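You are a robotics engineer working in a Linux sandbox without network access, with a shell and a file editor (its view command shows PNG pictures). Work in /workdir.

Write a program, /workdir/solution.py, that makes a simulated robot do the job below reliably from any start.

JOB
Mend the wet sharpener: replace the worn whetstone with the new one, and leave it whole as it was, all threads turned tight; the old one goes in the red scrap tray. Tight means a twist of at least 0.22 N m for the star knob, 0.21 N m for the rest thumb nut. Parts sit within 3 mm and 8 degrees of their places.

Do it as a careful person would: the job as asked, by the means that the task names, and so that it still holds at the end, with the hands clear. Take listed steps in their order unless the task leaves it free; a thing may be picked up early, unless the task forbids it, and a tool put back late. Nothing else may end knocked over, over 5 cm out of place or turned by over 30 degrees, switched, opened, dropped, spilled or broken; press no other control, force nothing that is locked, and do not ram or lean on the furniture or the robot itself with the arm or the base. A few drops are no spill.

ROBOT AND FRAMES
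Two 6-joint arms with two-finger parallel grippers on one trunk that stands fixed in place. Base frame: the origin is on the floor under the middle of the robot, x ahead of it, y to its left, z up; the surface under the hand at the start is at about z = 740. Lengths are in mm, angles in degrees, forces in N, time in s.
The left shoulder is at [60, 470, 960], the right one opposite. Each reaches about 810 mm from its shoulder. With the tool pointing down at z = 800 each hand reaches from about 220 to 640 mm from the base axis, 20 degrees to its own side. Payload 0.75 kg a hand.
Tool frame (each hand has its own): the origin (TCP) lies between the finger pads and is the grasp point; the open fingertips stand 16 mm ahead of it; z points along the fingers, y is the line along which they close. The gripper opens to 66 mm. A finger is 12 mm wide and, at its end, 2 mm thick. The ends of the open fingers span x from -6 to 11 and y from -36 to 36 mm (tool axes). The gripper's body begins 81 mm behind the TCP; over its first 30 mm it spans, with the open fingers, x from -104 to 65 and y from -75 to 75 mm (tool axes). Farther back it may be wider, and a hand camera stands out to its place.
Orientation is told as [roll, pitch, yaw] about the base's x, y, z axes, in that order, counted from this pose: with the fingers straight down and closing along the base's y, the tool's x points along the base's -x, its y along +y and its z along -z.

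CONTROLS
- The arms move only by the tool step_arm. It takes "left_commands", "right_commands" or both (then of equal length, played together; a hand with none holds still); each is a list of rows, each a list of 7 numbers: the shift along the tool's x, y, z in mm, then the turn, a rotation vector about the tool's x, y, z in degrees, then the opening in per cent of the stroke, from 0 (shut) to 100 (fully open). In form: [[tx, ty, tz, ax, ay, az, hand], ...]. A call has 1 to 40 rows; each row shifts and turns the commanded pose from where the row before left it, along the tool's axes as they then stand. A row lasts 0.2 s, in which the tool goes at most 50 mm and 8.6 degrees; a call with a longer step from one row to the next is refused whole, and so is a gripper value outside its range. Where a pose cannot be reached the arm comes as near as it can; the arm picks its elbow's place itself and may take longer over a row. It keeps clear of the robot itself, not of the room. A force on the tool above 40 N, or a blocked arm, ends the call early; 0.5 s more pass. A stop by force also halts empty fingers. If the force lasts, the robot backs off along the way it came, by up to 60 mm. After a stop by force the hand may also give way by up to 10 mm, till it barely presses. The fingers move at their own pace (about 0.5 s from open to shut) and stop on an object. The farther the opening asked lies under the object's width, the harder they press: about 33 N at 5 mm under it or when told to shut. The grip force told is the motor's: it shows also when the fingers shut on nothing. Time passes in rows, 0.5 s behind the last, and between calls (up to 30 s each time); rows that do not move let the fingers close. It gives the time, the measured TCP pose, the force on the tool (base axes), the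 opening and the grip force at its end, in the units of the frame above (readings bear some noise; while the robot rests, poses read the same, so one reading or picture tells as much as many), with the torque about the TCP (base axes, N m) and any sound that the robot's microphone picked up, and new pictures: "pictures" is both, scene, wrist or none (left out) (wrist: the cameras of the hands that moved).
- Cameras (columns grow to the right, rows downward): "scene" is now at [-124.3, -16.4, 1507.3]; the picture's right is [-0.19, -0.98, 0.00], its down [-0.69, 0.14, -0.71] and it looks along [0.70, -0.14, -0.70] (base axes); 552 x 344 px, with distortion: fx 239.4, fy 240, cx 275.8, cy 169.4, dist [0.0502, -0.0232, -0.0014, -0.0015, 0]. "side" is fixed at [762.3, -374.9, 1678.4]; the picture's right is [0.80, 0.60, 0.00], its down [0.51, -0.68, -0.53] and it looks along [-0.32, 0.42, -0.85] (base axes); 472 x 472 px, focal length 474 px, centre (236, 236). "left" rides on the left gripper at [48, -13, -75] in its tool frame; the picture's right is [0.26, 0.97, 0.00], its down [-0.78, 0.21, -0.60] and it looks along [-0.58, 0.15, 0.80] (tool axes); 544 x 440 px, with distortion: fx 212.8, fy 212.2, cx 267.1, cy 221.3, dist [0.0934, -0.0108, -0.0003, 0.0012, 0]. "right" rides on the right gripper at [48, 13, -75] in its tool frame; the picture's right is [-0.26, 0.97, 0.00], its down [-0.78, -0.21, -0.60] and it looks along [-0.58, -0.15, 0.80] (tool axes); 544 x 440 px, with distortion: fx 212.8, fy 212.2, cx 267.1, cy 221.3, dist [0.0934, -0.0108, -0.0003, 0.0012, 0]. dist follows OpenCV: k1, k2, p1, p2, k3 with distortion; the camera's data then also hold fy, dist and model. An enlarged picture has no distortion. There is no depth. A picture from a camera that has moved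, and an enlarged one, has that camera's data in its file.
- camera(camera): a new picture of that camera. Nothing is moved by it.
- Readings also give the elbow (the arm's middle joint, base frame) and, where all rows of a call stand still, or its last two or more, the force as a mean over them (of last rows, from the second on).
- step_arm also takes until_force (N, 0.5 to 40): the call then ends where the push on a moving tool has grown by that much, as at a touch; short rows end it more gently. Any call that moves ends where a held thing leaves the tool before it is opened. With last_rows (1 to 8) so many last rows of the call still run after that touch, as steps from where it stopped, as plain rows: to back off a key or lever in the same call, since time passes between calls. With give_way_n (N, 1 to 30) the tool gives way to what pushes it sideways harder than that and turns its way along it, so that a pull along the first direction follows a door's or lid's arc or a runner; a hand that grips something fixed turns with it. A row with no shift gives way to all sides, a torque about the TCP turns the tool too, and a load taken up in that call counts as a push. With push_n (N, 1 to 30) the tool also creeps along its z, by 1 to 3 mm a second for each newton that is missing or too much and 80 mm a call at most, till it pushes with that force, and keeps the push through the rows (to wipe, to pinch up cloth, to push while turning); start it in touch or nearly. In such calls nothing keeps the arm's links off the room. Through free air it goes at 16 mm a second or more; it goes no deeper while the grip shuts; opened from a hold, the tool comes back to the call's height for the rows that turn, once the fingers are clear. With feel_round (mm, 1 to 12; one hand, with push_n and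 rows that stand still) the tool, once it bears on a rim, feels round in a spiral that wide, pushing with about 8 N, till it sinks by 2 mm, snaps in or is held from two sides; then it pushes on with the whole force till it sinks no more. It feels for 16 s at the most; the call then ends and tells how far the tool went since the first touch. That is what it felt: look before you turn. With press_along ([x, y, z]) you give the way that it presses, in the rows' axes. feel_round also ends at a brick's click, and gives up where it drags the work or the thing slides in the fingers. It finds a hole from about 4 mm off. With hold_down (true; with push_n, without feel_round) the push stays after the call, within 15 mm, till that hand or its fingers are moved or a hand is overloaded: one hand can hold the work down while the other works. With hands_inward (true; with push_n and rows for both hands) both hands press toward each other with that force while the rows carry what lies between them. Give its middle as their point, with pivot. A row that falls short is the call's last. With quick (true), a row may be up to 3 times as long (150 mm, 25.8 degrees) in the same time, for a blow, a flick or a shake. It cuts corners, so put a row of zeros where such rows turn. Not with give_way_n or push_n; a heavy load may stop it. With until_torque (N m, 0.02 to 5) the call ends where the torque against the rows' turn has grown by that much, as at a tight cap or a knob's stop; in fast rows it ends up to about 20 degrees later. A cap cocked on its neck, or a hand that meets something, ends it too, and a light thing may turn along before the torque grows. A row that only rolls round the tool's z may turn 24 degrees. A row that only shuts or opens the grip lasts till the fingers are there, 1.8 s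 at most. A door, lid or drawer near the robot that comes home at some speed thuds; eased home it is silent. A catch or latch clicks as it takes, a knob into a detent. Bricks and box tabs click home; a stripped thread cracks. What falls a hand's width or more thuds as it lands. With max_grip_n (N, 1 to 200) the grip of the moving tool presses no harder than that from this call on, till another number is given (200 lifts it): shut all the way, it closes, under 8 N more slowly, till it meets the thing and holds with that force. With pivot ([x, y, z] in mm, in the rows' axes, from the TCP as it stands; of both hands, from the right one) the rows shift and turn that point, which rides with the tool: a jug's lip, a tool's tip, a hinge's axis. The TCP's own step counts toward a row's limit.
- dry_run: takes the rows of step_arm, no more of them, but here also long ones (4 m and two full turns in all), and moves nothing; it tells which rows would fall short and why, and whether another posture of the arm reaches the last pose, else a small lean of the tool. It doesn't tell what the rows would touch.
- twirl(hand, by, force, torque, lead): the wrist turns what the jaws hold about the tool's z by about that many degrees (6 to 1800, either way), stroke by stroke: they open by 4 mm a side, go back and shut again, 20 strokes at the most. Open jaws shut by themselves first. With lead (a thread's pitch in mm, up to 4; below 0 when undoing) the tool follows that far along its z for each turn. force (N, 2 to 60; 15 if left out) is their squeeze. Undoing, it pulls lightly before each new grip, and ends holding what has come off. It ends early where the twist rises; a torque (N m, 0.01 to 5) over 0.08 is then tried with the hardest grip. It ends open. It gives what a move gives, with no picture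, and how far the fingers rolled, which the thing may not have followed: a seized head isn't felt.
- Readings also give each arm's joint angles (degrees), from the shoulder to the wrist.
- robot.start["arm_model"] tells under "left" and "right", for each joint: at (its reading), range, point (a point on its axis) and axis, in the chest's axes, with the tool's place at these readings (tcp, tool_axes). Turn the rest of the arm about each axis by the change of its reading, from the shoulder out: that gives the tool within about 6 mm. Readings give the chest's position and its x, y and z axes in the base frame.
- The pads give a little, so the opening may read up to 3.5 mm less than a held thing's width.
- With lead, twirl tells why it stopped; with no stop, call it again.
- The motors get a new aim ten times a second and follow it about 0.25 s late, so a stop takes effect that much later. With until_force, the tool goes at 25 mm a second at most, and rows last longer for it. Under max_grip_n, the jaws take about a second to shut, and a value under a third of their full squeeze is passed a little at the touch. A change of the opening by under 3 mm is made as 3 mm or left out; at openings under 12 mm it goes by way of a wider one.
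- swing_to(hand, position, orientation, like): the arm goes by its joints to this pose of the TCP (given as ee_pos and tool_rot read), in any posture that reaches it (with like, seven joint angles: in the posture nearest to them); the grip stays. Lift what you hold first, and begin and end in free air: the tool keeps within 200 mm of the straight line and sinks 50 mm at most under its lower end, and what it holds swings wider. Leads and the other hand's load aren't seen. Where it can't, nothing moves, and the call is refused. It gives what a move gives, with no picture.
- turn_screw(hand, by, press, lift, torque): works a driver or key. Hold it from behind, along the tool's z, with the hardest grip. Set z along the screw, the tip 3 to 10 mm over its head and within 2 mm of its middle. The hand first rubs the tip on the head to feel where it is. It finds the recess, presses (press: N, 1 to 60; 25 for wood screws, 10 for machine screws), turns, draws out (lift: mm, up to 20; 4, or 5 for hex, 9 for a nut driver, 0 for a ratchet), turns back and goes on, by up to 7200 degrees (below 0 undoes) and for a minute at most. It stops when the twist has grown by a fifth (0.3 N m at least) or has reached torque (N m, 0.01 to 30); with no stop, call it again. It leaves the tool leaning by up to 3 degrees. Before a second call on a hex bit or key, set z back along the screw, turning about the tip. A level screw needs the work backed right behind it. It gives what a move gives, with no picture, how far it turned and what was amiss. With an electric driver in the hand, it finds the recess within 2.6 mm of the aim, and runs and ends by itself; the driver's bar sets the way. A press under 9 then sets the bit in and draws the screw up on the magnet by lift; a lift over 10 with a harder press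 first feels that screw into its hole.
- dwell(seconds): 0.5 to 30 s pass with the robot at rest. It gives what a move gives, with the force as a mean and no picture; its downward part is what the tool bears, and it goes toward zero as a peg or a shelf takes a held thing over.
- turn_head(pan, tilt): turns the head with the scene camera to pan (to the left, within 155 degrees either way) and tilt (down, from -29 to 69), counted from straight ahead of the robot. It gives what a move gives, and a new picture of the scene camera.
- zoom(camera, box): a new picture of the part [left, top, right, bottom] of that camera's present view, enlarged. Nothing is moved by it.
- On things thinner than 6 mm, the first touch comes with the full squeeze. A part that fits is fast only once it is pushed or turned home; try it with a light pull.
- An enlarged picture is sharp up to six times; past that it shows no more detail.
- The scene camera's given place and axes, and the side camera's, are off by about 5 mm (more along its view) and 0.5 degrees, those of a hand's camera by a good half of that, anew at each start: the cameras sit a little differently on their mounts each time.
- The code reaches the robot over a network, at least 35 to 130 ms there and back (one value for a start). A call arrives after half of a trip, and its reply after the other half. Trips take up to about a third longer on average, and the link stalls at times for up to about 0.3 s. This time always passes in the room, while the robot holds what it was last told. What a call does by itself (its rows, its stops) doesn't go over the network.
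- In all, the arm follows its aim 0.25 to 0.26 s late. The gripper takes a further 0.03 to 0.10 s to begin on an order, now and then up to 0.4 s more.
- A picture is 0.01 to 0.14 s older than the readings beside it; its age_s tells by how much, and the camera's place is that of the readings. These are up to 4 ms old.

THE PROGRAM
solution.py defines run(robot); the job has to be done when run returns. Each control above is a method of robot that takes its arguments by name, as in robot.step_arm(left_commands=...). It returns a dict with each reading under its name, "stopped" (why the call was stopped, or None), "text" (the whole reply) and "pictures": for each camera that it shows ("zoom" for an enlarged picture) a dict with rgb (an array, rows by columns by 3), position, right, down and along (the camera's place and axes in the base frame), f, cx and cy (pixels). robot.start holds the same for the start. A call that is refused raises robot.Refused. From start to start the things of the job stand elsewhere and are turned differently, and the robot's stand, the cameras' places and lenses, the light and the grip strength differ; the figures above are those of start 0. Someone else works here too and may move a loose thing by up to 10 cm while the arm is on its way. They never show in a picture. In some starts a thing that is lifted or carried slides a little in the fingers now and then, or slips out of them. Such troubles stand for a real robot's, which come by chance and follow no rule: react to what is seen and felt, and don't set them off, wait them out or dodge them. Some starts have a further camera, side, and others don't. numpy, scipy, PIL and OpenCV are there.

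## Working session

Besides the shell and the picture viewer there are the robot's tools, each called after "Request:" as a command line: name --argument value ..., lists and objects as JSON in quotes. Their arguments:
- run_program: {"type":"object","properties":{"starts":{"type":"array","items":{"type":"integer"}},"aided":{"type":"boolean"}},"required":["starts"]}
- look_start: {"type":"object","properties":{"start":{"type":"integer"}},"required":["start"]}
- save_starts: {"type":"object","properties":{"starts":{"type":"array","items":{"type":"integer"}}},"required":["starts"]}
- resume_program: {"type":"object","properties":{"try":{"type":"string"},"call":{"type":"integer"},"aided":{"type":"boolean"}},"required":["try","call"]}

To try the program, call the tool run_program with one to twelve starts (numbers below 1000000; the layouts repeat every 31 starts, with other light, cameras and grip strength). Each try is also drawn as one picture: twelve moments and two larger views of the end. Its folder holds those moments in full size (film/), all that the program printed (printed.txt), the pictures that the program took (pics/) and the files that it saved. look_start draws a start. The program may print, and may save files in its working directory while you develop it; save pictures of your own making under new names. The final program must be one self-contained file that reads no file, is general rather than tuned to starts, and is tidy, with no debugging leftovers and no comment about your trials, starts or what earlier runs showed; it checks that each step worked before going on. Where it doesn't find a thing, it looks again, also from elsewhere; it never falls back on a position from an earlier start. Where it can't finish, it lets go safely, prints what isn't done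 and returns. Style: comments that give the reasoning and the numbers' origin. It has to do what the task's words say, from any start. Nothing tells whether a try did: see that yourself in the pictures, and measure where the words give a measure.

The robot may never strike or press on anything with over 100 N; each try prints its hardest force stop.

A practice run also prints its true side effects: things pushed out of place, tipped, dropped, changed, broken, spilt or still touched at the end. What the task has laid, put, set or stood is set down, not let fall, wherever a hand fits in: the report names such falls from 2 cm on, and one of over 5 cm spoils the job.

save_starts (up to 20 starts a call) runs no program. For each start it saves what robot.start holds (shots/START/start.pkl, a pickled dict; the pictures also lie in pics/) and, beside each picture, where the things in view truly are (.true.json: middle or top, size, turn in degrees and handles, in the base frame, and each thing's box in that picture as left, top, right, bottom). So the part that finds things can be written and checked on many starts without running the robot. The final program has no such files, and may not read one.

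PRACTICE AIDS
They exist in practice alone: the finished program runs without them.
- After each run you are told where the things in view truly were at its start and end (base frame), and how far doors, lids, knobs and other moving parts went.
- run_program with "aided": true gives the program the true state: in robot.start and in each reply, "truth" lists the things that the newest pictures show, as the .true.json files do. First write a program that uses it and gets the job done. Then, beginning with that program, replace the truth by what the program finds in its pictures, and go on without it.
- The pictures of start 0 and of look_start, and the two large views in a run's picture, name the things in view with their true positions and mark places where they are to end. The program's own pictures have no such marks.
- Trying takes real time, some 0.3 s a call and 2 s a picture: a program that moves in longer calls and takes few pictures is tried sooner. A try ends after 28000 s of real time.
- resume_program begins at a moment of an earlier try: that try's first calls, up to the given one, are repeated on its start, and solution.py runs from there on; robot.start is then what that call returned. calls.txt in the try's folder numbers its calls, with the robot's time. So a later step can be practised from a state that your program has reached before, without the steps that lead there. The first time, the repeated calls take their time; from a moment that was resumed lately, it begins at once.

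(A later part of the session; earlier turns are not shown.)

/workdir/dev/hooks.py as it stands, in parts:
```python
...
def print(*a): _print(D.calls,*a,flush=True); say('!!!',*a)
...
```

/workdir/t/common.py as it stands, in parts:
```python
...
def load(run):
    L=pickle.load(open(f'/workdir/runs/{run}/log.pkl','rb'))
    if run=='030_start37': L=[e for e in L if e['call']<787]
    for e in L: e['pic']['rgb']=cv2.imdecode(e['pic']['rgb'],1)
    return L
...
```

```bash
cd /workdir && grep -n "=====" runs/031_start59/dbg.txt; sed -n '/===== 15/,$p' runs/031_start59/dbg.txt | cut -c1-230 | head -230
```

```text
1:   0 ===== 0 find the sharpener t 0 wall 1 cpu 1
2:   4 ===== 1 find the scrap tray t 14.4 wall 36 cpu 6
4:   6 ===== 2 find the new stone t 14.4 wall 182 cpu 33
6:   8 ===== 3 calibrate the left hand t 14.4 wall 201 cpu 36
14:  14 ===== 4 calibrate the right hand t 68.0 wall 226 cpu 37
23:  21 ===== 5 take off the drip feeder t 90.3 wall 255 cpu 39
43:  55 ===== 6 take off the left thumb nut t 147.9 wall 344 cpu 41
73: 142 ===== 7 take off the right thumb nut t 298.3 wall 599 cpu 44
103: 228 ===== 8 take off the tool rest t 443.1 wall 843 cpu 51
124: 257 ===== 9 take off the star knob t 495.1 wall 923 cpu 62
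152: 343 ===== 10 take off the stone flange t 633.1 wall 1136 cpu 64
172: 373 ===== 11 put the worn stone in the scrap tray t 675.4 wall 1207 cpu 66
192: 401 ===== 12 fit the new stone t 721.7 wall 1272 cpu 68
215: 437 ===== 13 fit the stone flange t 778.3 wall 1355 cpu 69
238: 473 ===== 14 fit and tighten the star knob t 830.0 wall 1435 cpu 70
278: 575 ===== 15 fit the tool rest t 988.5 wall 1706 cpu 72
299: 607 ===== 16 fit and tighten the right thumb nut t 1033.2 wall 1769 cpu 74
340: 712 ===== 17 fit and tighten the left thumb nut t 1190.3 wall 2023 cpu 76
432: 907 ===== 18 fit the drip feeder t 1469.2 wall 2471 cpu 80
 575 ===== 15 fit the tool rest t 988.5 wall 1706 cpu 72
 577   travel [ -46. -281.   58.] tilt 0 yaw 90 miss [ 0.04 -0.07  0.34  0.22 -0.11 -0.21] bias [ 0.32 -0.41  0.54  0.05 -0.05  0.01] play [ 0.08  0.06  0.06 -0.12 -0.   -0.04]
 578   look r 0.86 32 innov [-0.14  0.17  0.3   0.03  0.05 -0.04] at [ -47. -283.   46.]
 578   seen tool rest 0.96 228 [ -45.4  -274.95    0.11] err [-0.3 -1.   0.9] yaw -0.5/0.0 tilt 0.9/0
 579   settle 1 tol 1.5 [ 1.38 -0.86 -5.83] -> [-0.07  0.69  0.78 -0.05 -0.43 -0.08]
 581   slide True 15:(-0.3,-0.5,1.2) 4:(-0.3,-0.9,0.7) rot [ 0.09 -0.13  0.03] F [0.4, 0.4, 0.6]
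 582   look r 1.0 9 innov [-0.22 -0.06  0.07 -0.03  0.05 -0.06] at [ -46. -283.   18.]
 582   seen tool rest 0.92 251 [ -45.37 -274.63    0.21] err [-0.3 -0.6  1. ] yaw -0.4/0.0 tilt 0.2/0
 584   settle 2 tol 0.9 [ 0.65 -1.1  -3.4 ] -> [-0.14 -0.18  0.58  0.06  0.12  0.08]
 586   took tool rest 5.3 32.8 [-6.91  0.   25.22]
 588   slide True 4:(-0.2,-0.7,-1.2) 7:(-0.6,-1.1,-0.1) rot [-0.14 -0.14  0.12] F [-1.1, 0.8, -3.2]
 589   travel [-47.  -7. 176.] tilt 0 yaw 90 miss [-0.75 -2.59 -2.06 -0.09 -0.06  0.08] bias [ 0.35 -0.18 -0.29  0.06  0.49 -0.13] play [ 0.06  0.02  0.04 -0.09 -0.03 -0.07]
 590   look r 0.87 185 innov [-0.06 -0.38  0.06  0.22  0.04  0.04] at [-45.   3. 154.]
 590   held tool rest 0.83 114 [-0.1   0.07  0.14  0.15 -0.01 -0.01]  err [0.6 1.1 0.1] yaw -0.1/0.0 tilt 0.3/0
 591   settle 1 tol 1.5 [ -1.66  -3.12 -11.38] -> [0.08 0.49 1.13 0.1  0.01 0.08]
 592   look r 0.84 163 innov [ 0.01 -0.32  0.02  0.29 -0.01  0.05] at [-47.  -0. 140.]
 592   held tool rest 0.91 125 [-0.06  0.06 -0.05  0.12 -0.13 -0.08]  err [ 0.3  0.9 -0.3] yaw -0.0/0.0 tilt 0.3/0
 601   slide True 25:(-0.1,-1.1,-0.7) 21:(0.3,-0.2,0.6) 18:(-0.7,-1.2,-0.5) 15:(0.6,0.5,1.4) 12:(0.6,0.3,0.2) 8:(-0.0,-0.3,1.3) 5:(0.3,0.2,1.3) 2:(-0.8,-1.0,-1.2) -2:(-0.1,-0.6,-1.2) rot [-0.3   0.26 -0.02] F [1.8, 0.5, 4.7]
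 606   slide True 10:(1.6,1.8,2.8) 21:(1.1,0.9,2.7) 32:(1.1,0.6,3.4) rot [ 0.11 -0.26  0.03] F [-0.9, -0.4, -1.5]
 607   look r 0.77 183 innov [ 0.08 -0.37  0.05  0.26  0.03  0.06] at [-47.  -7. 154.]
 607   seen tool rest 0.93 209 [-46.8   -0.14 111.91] err [ 0.2 -0.2 -0.3] yaw 0.0/0.0 tilt 0.4/0
 607 ===== 16 fit and tighten the right thumb nut t 1033.2 wall 1769 cpu 74
 609   travel [-107. -246.   49.] tilt 0 yaw 105 miss [ 2.36 -0.53  0.95  0.14  0.11 -0.17] bias [ 0.32 -0.17  0.22  0.1   0.17  0.02] play [ 0.02  0.04  0.   -0.09 -0.06 -0.1 ]
 610   look r 0.83 106 innov [-0.23 -0.02  0.35  0.05  0.1  -0.09] at [-108. -247.   36.]
 610   seen right thumb nut 0.94 46 [-105.91 -248.28    0.11] err [ 0.1 -0.2  0.1] yaw 60.1/126.0 tilt 0.3/0
 611   settle 1 tol 1.5 [ 2.27 -0.97 -4.17] -> [ 0.53  0.05  1.3   0.1  -0.07 -0.1 ]
 613   slide True 13:(0.3,-0.6,-0.5) 4:(0.2,-0.4,-0.7) rot [-0.14  0.07 -0.22] F [0.4, -0.2, 0.2]
 614   look r 0.94 90 innov [ 0.12  0.   -0.01  0.   -0.02  0.01] at [-107. -248.   14.]
 614   seen right thumb nut 0.82 45 [-106.12 -247.89   -0.5 ] err [-0.1  0.1 -0.5] yaw 60.1/126.0 tilt 0.1/0
 616   settle 2 tol 0.9 [ 0.45 -0.13 -4.92] -> [-0.09  0.65 -0.01  0.22 -0.03 -0.16]
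 618   took right thumb nut 27.4 32.7 [ 1.02  0.   21.16]
 620   slide True 4:(0.5,0.4,0.7) 7:(-0.4,-0.2,-0.8) rot [-0.03  0.07 -0.02] F [-1.7, -0.1, -1.8]
 621   travel [-46. -94. 172.] tilt 0 yaw 45 miss [-0.94  0.51  0.64  0.32  0.08  0.39] bias [ 0.34 -0.03  0.17  0.25  0.21 -0.25] play [ 0.03  0.01 -0.   -0.04 -0.07 -0.09]
 622   look r 0.93 214 innov [ 0.4   0.31 -0.05 -0.09  0.19  0.  ] at [-46. -96. 151.]
 622   held right thumb nut 0.68 38 [ 0.32 -0.33  0.17 -0.03  0.2  -0.  ]  err [ 0.8 -0.3 -0.6] yaw -0.4/65.0 tilt 0.5/1
 623   settle 1 tol 1.5 [-0.77  1.37 -8.4 ] -> [-0.42  0.14 -0.47 -0.07  0.1   0.17]
 624   look r 0.93 214 innov [ 0.59  0.17  0.23 -0.06  0.13 -0.01] at [-47. -96. 142.]
 624   held right thumb nut 0.7 40 [-0.14  0.09 -0.    0.03  0.1  -0.  ]  err [ 0.3 -0.3 -1. ] yaw -0.1/65.0 tilt 0.1/0
 629   slide True 10:(-0.8,0.1,-1.0) 7:(0.2,0.4,0.1) 4:(0.2,0.4,-0.4) 1:(0.2,0.5,-0.7) -2:(-0.3,0.3,-1.2) rot [-0.01  0.19  0.04] F [0.5, 0.1, 3.5]
 633   slide True 14:(0.2,0.4,-0.1) 28:(0.6,0.5,-0.0) rot [ 0.22 -0.18 -0.03] F [-0.4, 0.1, -2.4]
 634   look r 0.93 234 innov [ 0.16  0.16 -0.17 -0.    0.11  0.03] at [-47. -96. 166.]
 634   seen right thumb nut 0.94 46 [-46.91 -95.28 127.82] err [ 0.1 -0.3 -0.2] yaw -0.0/65.0 tilt 0.3/0
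 635   travel [-47. -95. 170.] tilt 0 yaw 18 miss [-0.02  0.25 -0.14 -0.    0.09  0.13] bias [ 0.35 -0.07  0.2   0.23  0.17 -0.09] play [ 0.03  0.02 -0.01 -0.04 -0.08 -0.08]
 636   look r 0.94 256 innov [ 0.23  0.1  -0.11  0.1   0.11  0.03] at [-48. -96. 159.]
 636   seen right thumb nut 0.86 43 [-47.35 -95.15 128.63] err [-0.4 -0.2  0.6] yaw -0.0/65.0 tilt 0.6/0
 637   settle 1 tol 1.5 [-0.98  0.21 -3.97] -> [ 0.3  -0.06 -0.7  -0.17 -0.01 -0.2 ]
 639   slide True 13:(-0.3,1.0,-0.6) 2:(-0.2,0.8,-0.9) rot [ 0.24  0.21 -0.07] F [1.5, 0.8, 1.5]
 640   look r 0.94 255 innov [0.19 0.01 0.21 0.04 0.06 0.04] at [-49. -97. 134.]
 651   settle 5 tol 1.0 [-0.42  1.55  0.84] -> [-0.08  0.02  0.32 -0.01  0.08  0.07]
 688 STOPPED stopped in row 22 (right hand): the torque grew by the amount asked; the commanded pose is now the measured one
 688    roll 288 q5 41.42 twist 0.23 gap 27.1
 697   settle 7 tol 1.0 [ 2.12  0.64 -0.38] -> [-0.34 -0.33  0.   -0.06  0.14 -0.09]
 698    roll -6 q5 -37.09 twist 0.02 gap 44.2
 699    roll 6 q5 -31.57 twist -0.01 gap 44.2
 701    roll 2 q5 -29.78 twist -0.1 gap 27.4
 702    roll 2 q5 -27.98 twist -0.21 gap 27.1
 703    roll 2 q5 -26.0 twist -0.22 gap 27.1
 704    roll 2 q5 -24.25 twist -0.26 gap 27.1
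 705    roll 2 q5 -22.07 twist -0.34 gap 27.1
 711   slide True 14:(-0.7,-1.0,-1.1) 28:(0.3,-0.8,0.5) rot [-0.33 -0.06 -0.07] F [1.3, 0.2, -1.9]
 712   look r 0.96 276 innov [ 0.14 -0.32 -0.79  0.19  0.08 -0.01] at [-49. -95. 159.]
 712   seen right thumb nut 0.94 46 [-47.02 -95.33 119.61] err [-0.1 -0.4 -1.4] yaw -0.0/43.0 tilt 0.3/0
 712 ===== 17 fit and tighten the left thumb nut t 1190.3 wall 2023 cpu 76
 714   travel [ -90. -270.   50.] tilt 6 yaw 60 miss [ 1.   -0.65  0.51  0.06  0.01 -0.15] bias [ 0.39 -0.11  0.4   0.12  0.01 -0.08] play [ 0.05  0.02  0.02 -0.07 -0.06 -0.04]
 715   look r 0.78 7 innov [-0.17  0.54  0.16  0.1  -0.03  0.19] at [ -92. -272.   38.]
 715   seen left thumb nut 1.0 49 [ -91.85 -273.71    0.56] err [-0.9 -0.7  0.6] yaw 135.1/189.0 tilt 0.2/0
 716   settle 1 tol 1.5 [ 0.53 -1.88 -5.51] -> [-0.04 -0.34 -0.26  0.15  0.2  -0.41]
 718   slide True 13:(-0.0,-0.6,0.7) 4:(1.4,0.6,0.4) rot [ 0.22 -0.44  0.21] F [-0.5, 0.2, 0.6]
 719   look r 0.0 0 innov [0. 0. 0. 0. 0. 0.] at [ -94. -274.   14.]
 719   seen left thumb nut 0.85 50 [ -91.95 -273.76    0.7 ] err [-1.  -0.7  0.7] yaw 135.1/189.0 tilt 0.2/0
 721   settle 2 tol 0.9 [ 1.8   0.62 -3.18] -> [ 0.18 -0.61  0.84 -0.12 -0.11 -0.01]
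 723   took left thumb nut 27.4 33.3 [ 1.87 -0.   20.52]
 725   slide True 4:(0.9,0.5,0.3) 7:(0.7,-0.7,0.9) rot [-0.07 -0.25  0.01] F [-0.5, 0.7, -2.7]
 727   travel [-46.  91. 171.] tilt 6 yaw -75 miss [-0.69  0.48 -0.98 -0.27 -0.02 -0.08] bias [ 0.33 -0.16  0.36  0.17  0.05 -0.3 ] play [ 0.08  0.05  0.02 -0.08 -0.05 -0.03]
 728   look r 0.93 135 innov [ 0.13 -1.24  0.04 -0.08  0.14  0.04] at [-46.  96. 150.]
 728   held left thumb nut 0.67 39 [-0.43 -0.19 -0.44  0.09 -0.07  0.08]  err [-0.2  1.2  0.4] yaw -0.3/54.0 tilt 0.7/1
 730   settle 2 tol 1.5 [-0.85 -0.31 -8.4 ] -> [ 0.13 -1.08 -1.86 -0.24 -0.01  0.06]
 731   look r 0.78 100 innov [ 0.25 -0.2   0.2   0.   -0.06 -0.03] at [-47.  97. 142.]
 731   held left thumb nut 0.53 31 [-0.02  0.05  0.1  -0.05  0.09 -0.04]  err [0.2 0.9 0.2] yaw -0.1/54.0 tilt 0.6/1
 737   settle 6 tol 0.8 [-0.23 -1.95 -1.17] -> [-0.07 -0.31 -1.27 -0.23  0.17  0.1 ]
 742   slide True 10:(0.8,0.8,0.9) 7:(-0.0,-0.2,-0.9) 4:(-0.1,-0.6,-1.4) 1:(0.4,-0.7,-0.5) -2:(-0.1,-1.1,-2.3) rot [-0.41  0.04 -0.04] F [0.7, 1.7, 8.1]
 746   slide True 14:(-0.5,-0.3,1.5) 28:(0.3,0.4,-1.5) rot [ 0.04 -0.06  0.07] F [3.9, 5.2, 0.4]
 747   look r 0.93 215 innov [ 0.03  0.21 -0.07  0.04 -0.06  0.01] at [-46.  96. 170.]
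 747   seen left thumb nut 0.73 36 [-46.82  95.41 127.7 ] err [ 0.2  0.4 -0.3] yaw 0.0/56.0 tilt 0.2/0
 748   travel [-47.  95. 170.] tilt 2 yaw 54 miss [-1.33 -1.76 -0.61 -0.15  0.33  0.16] bias [ 0.38 -0.09  0.27  0.13 -0.02 -0.  ] play [ 0.07  0.04 -0.   -0.1  -0.05  0.02]
 749   look r 0.86 184 innov [0.13 0.49 0.86 0.01 0.01 0.03] at [-48.  94. 161.]
 749   seen left thumb nut 1.0 49 [-47.1   94.87 127.55] err [-0.1 -0.1 -0.5] yaw 0.0/56.0 tilt 0.4/0
 751   settle 2 tol 1.5 [-0.57 -0.54 -6.02] -> [ 0.58  0.44  0.36  0.08  0.05 -0.05]
 753   slide True 13:(0.7,1.8,3.8) 2:(-2.3,-1.4,-2.8) rot [-0.32  0.4   0.1 ] F [1.4, 0.6, 1.5]
 754   look r 0.87 153 innov [ 0.07  0.3  -0.35  0.05  0.01  0.05] at [-46.  94. 139.]
 759   settle 4 tol 1.0 [-2.64 -1.01 -6.51] -> [ 0.22 -0.59 -1.17 -0.16 -0.09 -0.17]
 775 STOPPED stopped in row 8 (right hand): the force on the tool passed its limit at 45 N (the readings are from after the stop); the commanded pose is now the measured one
 775    roll -287.94 q5 6.68 twist 0.1 gap 43.9
 783   settle 8 tol 1.0 [34.54  4.31  5.56] -> [ 0.64  0.46  4.74  0.67 -0.51 -0.08]
 785 STOPPED stopped in row 2 (right hand): the torque grew by the amount asked; the commanded pose is now the measured one
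 785    roll 288 q5 -141.51 twist 0.09 gap 26.1
 790    roll -6 q5 -75.96 twist -0.0 gap 44.2
 791    roll 6 q5 -70.7 twist 0.01 gap 44.2
 793    roll 2 q5 -68.86 twist -0.02 gap 25.1
 794    roll 2 q5 -66.79 twist -0.05 gap 25.1
 795    roll 2 q5 -64.69 twist -0.03 gap 25.1
 796    roll 2 q5 -62.8 twist -0.02 gap 24.8
 797    roll 2 q5 -60.66 twist -0.09 gap 24.8
 798    roll 2 q5 -58.66 twist -0.07 gap 24.8
 799    roll 2 q5 -56.68 twist -0.07 gap 24.8
 800    roll 2 q5 -54.88 twist -0.1 gap 24.8
 801    roll 2 q5 -52.67 twist -0.05 gap 24.8
 802    roll 2 q5 -50.91 twist -0.14 gap 24.8
 803    roll 2 q5 -48.99 twist -0.12 gap 24.8
 804    roll 2 q5 -46.58 twist -0.11 gap 24.8
 805    roll 2 q5 -44.88 twist -0.09 gap 24.8
 806    roll 2 q5 -42.88 twist -0.09 gap 24.8
 807    roll 2 q5 -40.88 twist -0.06 gap 24.8
 808    roll 2 q5 -38.78 twist -0.09 gap 24.8
 809    roll 2 q5 -36.79 twist -0.11 gap 24.8
 810    roll 2 q5 -34.88 twist -0.09 gap 24.8
 811    roll 2 q5 -32.49 twist -0.1 gap 24.8
 812    roll 2 q5 -30.99 twist -0.1 gap 24.8
 813    roll 2 q5 -28.95 twist -0.13 gap 24.8
 814    roll 2 q5 -26.68 twist -0.13 gap 24.8
 815    roll 2 q5 -24.82 twist -0.1 gap 24.8
 816    roll 2 q5 -22.94 twist -0.12 gap 24.8
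 817    roll 2 q5 -20.9 twist -0.11 gap 24.8
 826   slide True 14:(1.0,1.3,2.7) 28:(0.5,-0.1,-0.1) rot [ 0.2  -0.27  0.08] F [-1.7, -0.9, 0.5]
 827   look r 0.68 143 innov [-0.01  3.17 -1.61 -0.28  0.03 -0.23] at [-48.  92. 160.]
 827   seen left thumb nut 0.82 41 [-46.93  96.05 129.25] err [-0.9 -3.8  3.3] yaw 0.0/42.0 tilt 1.0/0 BAD
 827 !!! Trying to fit and tighten the left thumb nut: it is not tight on its seat.
 830   travel [-206. -436.  290.] tilt 2 yaw -3 miss [-1.9  -0.56 -0.71  0.6   0.07 -0.09] bias [ 0.75  0.14  0.18  0.01 -0.09  0.1 ] play [ 0.08 -0.05 -0.11 -0.11 -0.12 -0.04]
 831   travel [-47.  96. 179.] tilt 12 yaw -45 miss [ 2.9   0.85  3.01 -0.21 -0.39  0.14] bias [ 0.13 -0.32  0.35 -0.11 -0.12 -0.13] play [ 0.08  0.   -0.07 -0.1  -0.02 -0.02]
 832   look l 0.86 213 innov [-1.04  1.2  -1.26 -0.05 -0.3   0.04] at [-50.  94. 165.]
 832   seen left thumb nut 0.96 45 [-45.84  98.86 127.39] err [ 0.3 -1.1  1.4] yaw 0.0/42.0 tilt 1.0/0
 833   settle 1 tol 1.5 [ 3.71  4.45 -5.27] -> [ 0.92 -1.01  2.14 -0.34 -0.03  0.22]
 835   slide True 13:(1.3,-1.2,0.6) 4:(1.2,-0.8,1.8) rot [-0.18 -0.15 -0.02] F [0.3, 0.4, 0.6]
 836   look l 0.84 192 innov [-1.09 -0.29 -0.43 -0.15 -0.48 -0.04] at [-47. 100. 139.]
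 836   seen left thumb nut 0.94 50 [-45.2   99.34 126.92] err [ 1.  -0.9  0.9] yaw 0.1/42.0 tilt 2.0/0
 839   settle 3 tol 0.9 [ 1.32 -0.68 -1.58] -> [ 0.48 -0.41  0.31 -0.09 -0.01 -0.02]
 841   took left thumb nut 27.7 33.2 [ 3.57 -0.   20.74]
 844   slide False 4:(0.3,-0.3,4.1) rot [-0.06 -0.05  0.  ] F [2.6, -4.2, -11.9]
 847 !!! Trying to fit and tighten the left thumb nut: it does not come free.
 850   travel [-204.  638.  293.] tilt 2 yaw 6 miss [-0.72 -0.96 -2.68 -0.2   0.29 -0.08] bias [ 0.18 -0.42  0.67 -0.17 -0.27 -0.14] play [ 0.09  0.   -0.08 -0.1  -0.09 -0.03]
 851   travel [-47.  95. 170.] tilt 2 yaw 54 miss [-3.11  1.69  0.77  0.04 -0.26  0.32] bias [ 0.44  0.25  0.13  0.1  -0.09  0.01] play [ 0.11 -0.09 -0.12 -0.09 -0.12 -0.04]
 852   look r 0.78 163 innov [ 0.36  1.64 -1.13 -0.36  0.09 -0.33] at [-44.  92. 165.]
 852   seen left thumb nut 0.9 44 [-46.88  95.67 129.75] err [-0.8 -4.2  3.7] yaw 0.1/42.0 tilt 0.8/0 BAD
 853   settle 1 tol 1.5 [ -3.73   1.26 -10.22] -> [-0.5  -0.58 -1.67  0.05 -0.04 -0.2 ]
 855   slide True 13:(0.2,0.3,0.4) 2:(0.4,-0.3,-2.2) rot [-0.35  0.09 -0.02] F [0.5, 2.4, 1.1]
 856   look r 0.68 119 innov [ 1.96  2.7   1.35  0.26  0.53 -0.14] at [-49.  93. 137.]
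 891 STOPPED stopped in row 3 (right hand): the torque grew by the amount asked; the commanded pose is now the measured one
 891    roll 288 q5 -132.7 twist 0.46 gap 27.4
 896    roll -6 q5 -67.88 twist 0.01 gap 44.2
 897    roll 6 q5 -62.49 twist -0.05 gap 44.2
 899    roll 2 q5 -61.4 twist -0.49 gap 27.4
 906   slide False 14:(1.0,1.0,3.5) rot [ 0.44 -0.51  0.04] F [0.0, 0.2, -0.9]
 907   look r 0.74 137 innov [ 0.82  0.78  0.22  0.01  0.43 -0.23] at [-49.  92. 141.]
 907   seen left thumb nut 0.98 52 [-46.84  94.92 120.93] err [-0.8 -5.1 -0.1] yaw 0.1/13.0 tilt 0.6/0 BAD
 907 ===== 18 fit the drip feeder t 1469.2 wall 2471 cpu 80
 909   travel [ -91. -354.  138.] tilt 24 yaw 90 miss [ 0.62  0.84 -0.54  0.11  0.02  0.04] bias [ 0.42  0.58 -0.34 -0.46  0.11 -0.4 ] play [ 0.1  -0.05 -0.11 -0.11 -0.12 -0.03]
 910   look r 0.84 69 innov [-1.74 -3.3   0.67 -0.67  0.07  0.17] at [ -91. -361.  128.]
 910   seen drip feeder 0.96 76 [ -91.5  -363.66   -0.  ] err [-0.7 -2.7  0.2] yaw -89.8/-90.0 tilt 0.1/0
 911   settle 1 tol 1.5 [-0.4  -2.92 -6.06] -> [-0.55  0.21 -0.27  0.02 -0.09  0.19]
 918   slide True 68:(-0.0,-0.6,-0.6) 57:(0.1,-0.1,-0.4) 46:(-0.3,-0.3,0.2) 36:(-0.4,-0.4,-0.4) 25:(-0.3,0.3,-0.9) 15:(0.2,0.5,-0.5) 4:(-0.2,0.6,-0.7) rot [0.27 0.03 0.09] F [0.7, 0.1, 1.8]
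 919   look r 1.0 39 innov [-1.52 -2.86  0.48 -0.32 -0.01  0.1 ] at [ -92. -365.   49.]
 919   seen drip feeder 0.94 133 [ -91.01 -363.2     0.11] err [-0.5 -2.4  0.4] yaw -89.7/-90.0 tilt 0.7/0
 921   settle 2 tol 0.9 [ 1.09  1.62 -4.84] -> [ 0.7   0.38  0.38  0.04 -0.13  0.02]
 923   took drip feeder 48.8 33.3 [-15.9    0.    51.04]
 925   slide True 4:(0.8,-0.4,0.4) 7:(0.8,-0.3,0.9) rot [-0.08 -0.28 -0.19] F [-1.0, -0.2, -3.6]
 926   travel [108.   0. 182.] tilt 24 yaw -180 miss [-0.07 -4.05 -3.46 -0.62  0.03 -0.28] bias [ 0.51  0.42 -0.17  0.09  0.26 -0.22] play [ 0.09 -0.07 -0.12 -0.12 -0.12 -0.06]
 927   look r 0.6 133 innov [ 2.08 -0.03  2.91 -1.13  0.36  0.06] at [115.   7. 136.]
 927   held drip feeder 0.91 137 [-0.06 -0.29 -0.23  0.01 -0.19 -0.16]  err [-1.2 -1.9 -2.1] yaw 0.5/1.0 tilt 1.1/1
 931   settle 4 tol 1.5 [ -0.92  -7.01 -16.22] -> [ 0.25 -0.04 -0.17 -0.08 -0.11  0.04]
 932   look r 0.6 132 innov [ 1.03  0.39 -0.16 -0.98  0.5  -0.03] at [114.   0. 120.]
 932   held drip feeder 0.94 142 [-0.22  0.03 -0.14  0.03 -0.15 -0.09]  err [-1.4 -2.3 -2.2] yaw 0.4/0.0 tilt 0.2/0
 937   slide False 12:(-1.4,-0.7,-1.3) 9:(-0.7,-1.4,-3.4) 5:(-2.0,-1.7,-4.8) rot [-0.42  0.52 -0.16] F [1.1, 2.2, 5.7]
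 939   slide True 4:(-1.0,0.2,0.8) 7:(-1.9,-0.4,-3.0) rot [-0.04  0.49 -0.15] F [-4.1, -2.9, -2.4]
 941   settle 2 tol 1.5 [-3.94 -2.08 -3.97] -> [ 0.24  0.29 -0.63  0.11 -0.1  -0.  ]
 942   look r 0.6 131 innov [ 0.4   0.27 -0.55 -0.77  0.5  -0.14] at [115.   0. 121.]
 942   held drip feeder 0.94 142 [ 0.03  0.01 -0.02  0.01  0.    0.02]  err [-1.6 -2.9 -2.1] yaw 0.1/0.0 tilt 0.3/0
 949   settle 7 tol 0.8 [-0.55 -0.29 -2.22] -> [-0.56 -0.21  0.39 -0.16  0.17 -0.03]
 954   slide False 12:(-0.6,-0.1,-0.3) 9:(-1.1,-1.0,-3.1) 5:(-2.4,-1.8,-5.5) rot [-0.52  0.74 -0.02] F [0.6, -0.1, 6.0]
 956   slide True 3:(-1.4,-1.0,-6.5) 7:(0.6,0.1,-0.5) rot [-0.01 -0.12  0.09] F [-3.8, -4.0, -1.6]
 957   settle 1 tol 1.5 [-0.44 -1.71 -1.53] -> [-0.49 -0.97 -1.19  0.02  0.16 -0.11]
 958   look r 0.67 129 innov [ 1.07  0.43  0.36 -0.57  0.38 -0.04] at [117.   2. 122.]
 958   held drip feeder 0.93 141 [-0.13  0.02 -0.1  -0.01 -0.15  0.  ]  err [-1.7 -2.6 -1.4] yaw 0.2/0.0 tilt 0.3/0
 961   settle 3 tol 0.8 [-1.08 -1.63 -2.99] -> [-0.23 -0.58  0.89 -0.05  0.07  0.02]
 966   slide False 12:(-0.7,-0.5,0.1) 9:(-0.7,-0.6,-1.9) 5:(-2.2,-1.6,-5.3) rot [-0.52  0.88  0.21] F [-0.1, 0.2, 7.1]
 968   slide True 3:(0.8,0.5,-0.3) 7:(-0.4,0.0,-3.6) rot [-0.09  0.11  0.18] F [-1.1, -0.3, -0.8]
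 969   settle 1 tol 1.5 [-5.4  -1.54 -4.63] -> [ 0.01 -0.34 -0.68  0.05  0.35 -0.16]
 970   look r 0.61 133 innov [ 1.14  0.55  0.2  -0.53  0.28  0.01] at [112.   0. 120.]
 970   held drip feeder 0.96 145 [ 0.13 -0.02  0.14  0.01  0.13  0.01]  err [-1.9 -3.  -1.9] yaw 0.2/0.0 tilt 0.5/1
 975   slide False 12:(-0.2,-0.2,-1.4) 9:(-0.3,-1.3,-1.6) 5:(-1.6,-1.9,-5.0) rot [-0.63  0.62  0.21] F [-1.5, -1.9, 3.1]
 978   slide True 4:(0.4,-0.1,3.4) 7:(-0.3,-0.1,0.2) rot [ 0.02 -0.02  0.01] F [-5.5, -5.5, -2.1]
 979   look r 0.66 134 innov [ 1.18 -0.03 -0.32 -0.36  0.47  0.01] at [116.   3. 121.]
 979   held drip feeder 0.97 147 [-0.11 -0.   -0.11  0.03 -0.13 -0.04]  err [-2.  -2.6 -2.4] yaw -0.1/0.0 tilt 1.2/1 BAD
 983   settle 4 tol 0.8 [-1.51 -1.68 -2.14] -> [-0.32 -0.45  1.12 -0.06  0.   -0.19]
 989   slide False 12:(-0.7,-0.9,-3.4) 9:(-0.8,-0.9,-3.2) 5:(-1.0,-1.1,-5.3) rot [-0.3   0.43  0.15] F [-3.8, -3.5, 2.5]
 991   slide True 4:(-2.3,-1.7,-3.1) 7:(-0.9,-0.0,0.9) rot [0.14 0.07 0.  ] F [6.6, 5.7, -0.2]
 992   settle 1 tol 1.5 [-1.89 -3.71 -0.14] -> [-1.01  0.2   1.05  0.11  0.18  0.03]
 993   look r 0.56 122 innov [ 0.74  0.12  0.38 -0.33  0.29 -0.03] at [115.  -2. 119.]
 993   held drip feeder 0.95 143 [ 0.02  0.    0.02 -0.02  0.03  0.04]  err [-2.1 -2.8 -2. ] yaw -0.2/0.0 tilt 0.2/1 BAD
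 994   settle 1 tol 0.8 [-1.02  0.62 -0.34] -> [-0.07 -0.06 -2.16 -0.01  0.01 -0.06]
 999   slide False 12:(-0.4,-0.2,-2.7) 9:(-0.4,-0.6,-2.9) 5:(-1.7,-0.7,-4.7) rot [-0.3   0.48  0.01] F [-0.2, -0.5, 3.5]
1001   slide True 4:(-0.4,0.0,-1.9) 8:(1.7,0.1,0.2) rot [ 0.22 -0.46 -0.36] F [-6.7, -5.4, -2.5]
1003   settle 2 tol 1.5 [ 2.58  0.71 -0.79] -> [-0.93  0.53  0.21  0.   -0.14  0.12]
1004   look r 0.63 120 innov [ 0.4  -0.   -0.4  -0.26  0.35 -0.06] at [117.  -0. 119.]
1004   held drip feeder 0.95 144 [-0.01  0.02 -0.02 -0.02 -0.01  0.  ]  err [-2.8 -2.6 -1.7] yaw -0.1/0.0 tilt 0.4/0 BAD
1006   settle 2 tol 0.8 [-0.73  0.44 -0.6 ] -> [ 0.23 -0.05 -0.4   0.07 -0.13 -0.03]
1011   slide False 12:(-0.2,0.3,1.0) 9:(-0.9,-0.4,-1.8) 5:(-1.5,0.3,-5.1) rot [-0.14  0.46  0.08] F [1.0, -0.8, 4.0]
1013   slide True 4:(1.3,1.7,1.0) 7:(0.9,0.8,0.8) rot [ 0.14 -0.15  0.03] F [4.1, 2.9, -0.9]
1014   settle 1 tol 1.5 [-5.84  1.08 -0.22] -> [ 0.8   0.31  0.34  0.07 -0.04  0.26]
1015   look r 0.75 162 innov [-0.32  0.13 -0.37 -0.25  0.2  -0.18] at [110.  -1. 118.]
1015   held drip feeder 0.94 142 [ 0.25 -0.    0.1  -0.04  0.2   0.11]  err [-1.7 -3.4 -1.5] yaw -0.2/0.0 tilt 0.2/1 BAD
1023   settle 8 tol 0.8 [0.98 0.52 0.19] -> [-0.4  -0.85 -0.91 -0.05  0.13 -0.07]
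1030   slide True 12:(0.4,-0.4,-3.0) 9:(-1.2,1.7,-0.0) 5:(-0.6,1.7,-3.0) 2:(0.5,1.5,-0.6) -2:(-0.2,1.6,-3.0) rot [ 0.07 -0.04  0.25] F [3.7, 2.4, 0.1]
1038   slide True 14:(0.6,-0.0,0.8) 28:(0.1,0.6,0.3) 42:(1.2,0.2,0.2) 56:(0.1,-0.7,1.3) 70:(-0.1,-0.3,1.7) 84:(0.2,-0.8,-12.1) rot [-0.62  0.5  -0.15] F [-4.5, -3.1, -1.7]
1039   look r 0.65 193 innov [-0.02  1.66 -0.07  0.38 -0.25  0.2 ] at [110.  -3. 249.]
1039   seen drip feeder 0.99 70 [113.38  -0.61 102.03] err [-0.9 -2.5 -1.7] yaw -1.6/-2.0 tilt 3.1/0
1040   travel [-206. -442.  286.] tilt 2 yaw -3 miss [-0.02 -0.84  0.89  0.16 -0.15  0.19] bias [ 0.53  0.12 -0.25 -0.05  0.19  0.06] play [ 0.07 -0.04 -0.12 -0.04 -0.08 -0.01]
1040 !!! END t 1638.5 wall 2755 cpu 84
```

```bash
cd /workdir && sed -n '755,790p' runs/031_start59/calls.txt | cut -c1-400; cat > /tmp/mv.py <<'E'
import pickle,numpy as np,sys
np.set_printoptions(precision=2,suppress=True,linewidth=200)
M=pickle.load(open(f'/workdir/runs/{sys.argv[1]}/moves.pkl','rb'))
for m in M:
    if int(sys.argv[2])<=m[0]<=int(sys.argv[3]): print(m[0],'q0',m[2],'goal',m[3],'got',m[4],'cmd',m[10],'bias',m[8])
E
python3 /tmp/mv.py 031_start59 750 790
```

```text
755 1254.6 s step_arm
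756 1255.6 s step_arm
757 1256.7 s step_arm
758 1257.7 s step_arm
759 1258.7 s step_arm
760 1259.7 s step_arm
761 1262.8 s step_arm
762 1263.8 s step_arm
763 1266.8 s step_arm
764 1267.8 s step_arm
765 1268.6 s step_arm
766 1269.6 s step_arm
767 1272.6 s step_arm
768 1273.6 s step_arm
769 1276.6 s step_arm
770 1277.4 s step_arm
771 1278.4 s step_arm
772 1279.4 s step_arm
773 1282.4 s step_arm
774 1283.4 s step_arm
775 1285.5 s step_arm
776 1294.1 s step_arm
777 1295.0 s step_arm
778 1295.8 s step_arm
779 1296.8 s step_arm
780 1297.8 s step_arm
781 1298.6 s step_arm
782 1299.4 s step_arm
783 1300.4 s step_arm
784 1301.4 s step_arm
785 1302.4 s step_arm
786 1303.4 s step_arm
787 1304.6 s step_arm
788 1305.7 s step_arm
789 1306.7 s step_arm
790 1307.5 s step_arm
750 q0 [53.39 51.76 33.59 -2.29 89.29 -3.28] goal [53.33 51.36 35.51 -2.1  87.88 -3.4 ] got [53.35 51.68 36.17 -2.12 87.39 -3.42] cmd [52.6  50.68 35.56 -2.22 87.74 -3.7 ] bias [ 0.38 -0.04  0.28  0.13 -0.06 -0.  ]
751 q0 [53.35 51.68 36.17 -2.12 87.39 -3.42] goal [53.33 51.36 35.51 -2.1  87.88 -3.4 ] got [53.39 51.08 36.1  -2.2  87.6  -3.4 ] cmd [52.97 48.94 35.53 -2.3  87.79 -3.43] bias [ 0.38 -0.05  0.29  0.14 -0.07  0.01]
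752 q0 [53.39 51.08 36.1  -2.2  87.6  -3.4 ] goal [53.33 52.47 35.45 -2.1  87.63 -3.4 ] got [53.27 52.81 35.5  -2.09 87.99 -3.37] cmd [52.61 51.75 35.38 -2.22 87.58 -3.42] bias [ 0.38 -0.05  0.29  0.14 -0.07  0.01]
753 q0 [53.27 52.81 35.5  -2.09 87.99 -3.37] goal [53.33 53.59 35.39 -2.1  87.33 -3.4 ] got [53.28 53.94 34.2  -2.22 87.66 -3.36] cmd [53.29 52.87 34.51 -2.27 87.29 -3.39] bias [ 0.38 -0.05  0.29  0.14 -0.07  0.01]
754 q0 [53.28 53.94 34.2  -2.22 87.66 -3.36] goal [53.28 53.94 34.2  -2.22 87.66 -3.36] got [53.28 53.94 33.68 -2.23 88.35 -3.37] cmd [52.89 52.39 33.76 -2.41 87.68 -3.37] bias [ 0.38 -0.05  0.29  0.14 -0.07  0.01]
756 q0 [  53.27   53.93   33.92   -2.3    87.91 -146.67] goal [  53.34   53.81   35.38   -2.09   87.21 -147.4 ] got [  53.31   53.9    36.09   -2.2    86.9  -147.26] cmd [  53.32   53.06   35.39   -2.21   87.28 -147.72] bias [ 0.37 -0.02  0.3   0.12 -0.09  0.06]
757 q0 [  53.31   53.9    36.09   -2.2    86.9  -147.26] goal [  53.34   53.81   35.38   -2.09   87.21 -147.4 ] got [  53.33   53.87   34.2    -2.08   87.64 -147.64] cmd [  52.93   51.45   34.46   -2.16   87.21 -147.75] bias [ 0.37 -0.05  0.26  0.11 -0.06 -0.01]
758 q0 [  53.33   53.87   34.2    -2.08   87.64 -147.64] goal [  53.34   53.81   35.38   -2.09   87.21 -147.4 ] got [  53.33   53.81   35.56   -2.12   87.47 -147.32] cmd [  52.96   53.09   35.34   -2.23   87.31 -147.1 ] bias [ 0.37 -0.05  0.27  0.11 -0.04  0.02]
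759 q0 [  53.33   53.81   35.56   -2.12   87.47 -147.32] goal [  53.34   53.81   35.38   -2.09   87.21 -147.4 ] got [  53.33   53.84   35.09   -1.91   87.39 -147.58] cmd [  52.95   52.28   34.58   -2.26   87.14 -147.69] bias [ 0.37 -0.06  0.26  0.16 -0.02 -0.02]
764 q0 [  53.44   53.87   34.35   -2.11   87.59 -146.68] goal [  53.34   53.81   35.38   -2.09   87.21 -147.4 ] got [  53.2    53.82   35.1    -2.12   87.3  -147.39] cmd [  52.61   53.11   35.31   -2.31   87.27 -147.64] bias [ 0.34 -0.06  0.26  0.16 -0.02 -0.02]
765 q0 [  53.2    53.82   35.1    -2.12   87.3  -147.39] goal [  53.34   53.81   35.38   -2.09   87.21 -147.4 ] got [  53.29   53.9    35.3    -2.2    87.31 -147.39] cmd [  53.34   52.3    35.33   -2.32   87.12 -147.37] bias [ 0.33 -0.07  0.26  0.16 -0.01 -0.02]
770 q0 [  53.49   53.93   35.58   -2.28   87.39 -146.38] goal [  53.34   53.81   35.38   -2.09   87.21 -147.4 ] got [  53.42   53.89   34.47   -2.2    87.78 -147.39] cmd [  52.68   51.48   34.58   -2.23   87.11 -147.64] bias [ 0.34 -0.08  0.23  0.13  0.03 -0.03]
771 q0 [  53.42   53.89   34.47   -2.2    87.78 -147.39] goal [  53.34   53.81   35.38   -2.09   87.21 -147.4 ] got [  53.27   53.82   35.21   -2.03   87.38 -147.41] cmd [  52.65   53.13   35.34   -2.2    87.24 -147.36] bias [ 0.32 -0.08  0.23  0.15  0.04 -0.03]
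776 q0 [55.19 54.29 35.58 -0.68 92.36  6.68] goal [  53.34   53.81   35.38   -2.09   87.21 -147.4 ] got [  53.26   52.95   37.05   -2.08   85.68 -147.19] cmd [  52.64   50.66   37.15   -2.21   85.88 -147.48] bias [ 0.3  -0.09  0.2   0.15 -0.22  0.  ]
777 q0 [  53.26   52.95   37.05   -2.08   85.68 -147.19] goal [  53.34   53.81   35.38   -2.09   87.21 -147.4 ] got [  53.49   53.99   35.42   -2.09   87.25 -147.79] cmd [  53.42   53.18   34.65   -2.27   87.44 -147.81] bias [ 0.32 -0.07  0.22  0.15 -0.19 -0.06]
778 q0 [  53.49   53.99   35.42   -2.09   87.25 -147.79] goal [  53.34   53.81   35.38   -2.09   87.21 -147.4 ] got [  53.46   54.02   33.98   -2.03   88.18 -147.48] cmd [  52.74   51.63   34.24   -2.29   87.79 -147.12] bias [ 0.33 -0.1   0.18  0.16 -0.11 -0.06]
779 q0 [  53.46   54.02   33.98   -2.03   88.18 -147.48] goal [  53.34   53.81   35.38   -2.09   87.21 -147.4 ] got [  53.38   53.98   35.9    -2.09   86.43 -147.48] cmd [  52.69   53.15   35.52   -2.34   87.26 -147.07] bias [ 0.34 -0.09  0.19  0.16 -0.29 -0.07]
780 q0 [  53.38   53.98   35.9    -2.09   86.43 -147.48] goal [  53.34   53.81   35.38   -2.09   87.21 -147.4 ] got [  53.41   54.18   34.2    -2.07   88.03 -147.2 ] cmd [  53.04   51.6    34.49   -2.29   87.76 -147.  ] bias [ 0.34 -0.1   0.16  0.16 -0.3  -0.06]
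781 q0 [  53.41   54.18   34.2    -2.07   88.03 -147.2 ] goal [  53.34   53.81   35.38   -2.09   87.21 -147.4 ] got [  53.38   53.94   35.59   -2.01   86.69 -147.29] cmd [  52.68   51.49   35.41   -2.27   87.36 -147.61] bias [ 0.34 -0.09  0.17  0.16 -0.37 -0.05]
782 q0 [  53.38   53.94   35.59   -2.01   86.69 -147.29] goal [  53.34   53.81   35.38   -2.09   87.21 -147.4 ] got [  53.38   53.92   34.4    -2.06   87.38 -147.61] cmd [  53.03   51.51   34.64   -2.33   87.66 -147.66] bias [ 0.34 -0.1   0.14  0.16 -0.44 -0.07]
783 q0 [  53.38   53.92   34.4    -2.06   87.38 -147.61] goal [  53.34   53.81   35.38   -2.09   87.21 -147.4 ] got [  53.36   54.89   34.17   -2.09   88.19 -147.46] cmd [  52.68   53.25   35.16   -2.26   87.52 -147.08] bias [ 0.34  0.26  0.15  0.16 -0.05 -0.07]
788 q0 [ 53.97  54.78  33.82  -2.18  87.93 -71.02] goal [ 53.34  53.81  35.38  -2.09  87.22 -70.41] got [ 53.4   53.92  35.87  -2.19  86.95 -71.09] cmd [ 52.65  51.13  35.74  -2.28  86.94 -70.55] bias [ 0.38  0.28  0.17  0.15 -0.05 -0.22]
789 q0 [ 53.4   53.92  35.87  -2.19  86.95 -71.09] goal [ 53.34  53.81  35.38  -2.09  87.22 -70.41] got [ 53.38  53.88  34.89  -2.28  87.89 -70.62] cmd [ 52.63  51.22  34.41  -2.29  87.54 -69.98] bias [ 0.38  0.28  0.17  0.14 -0.04 -0.25]
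```

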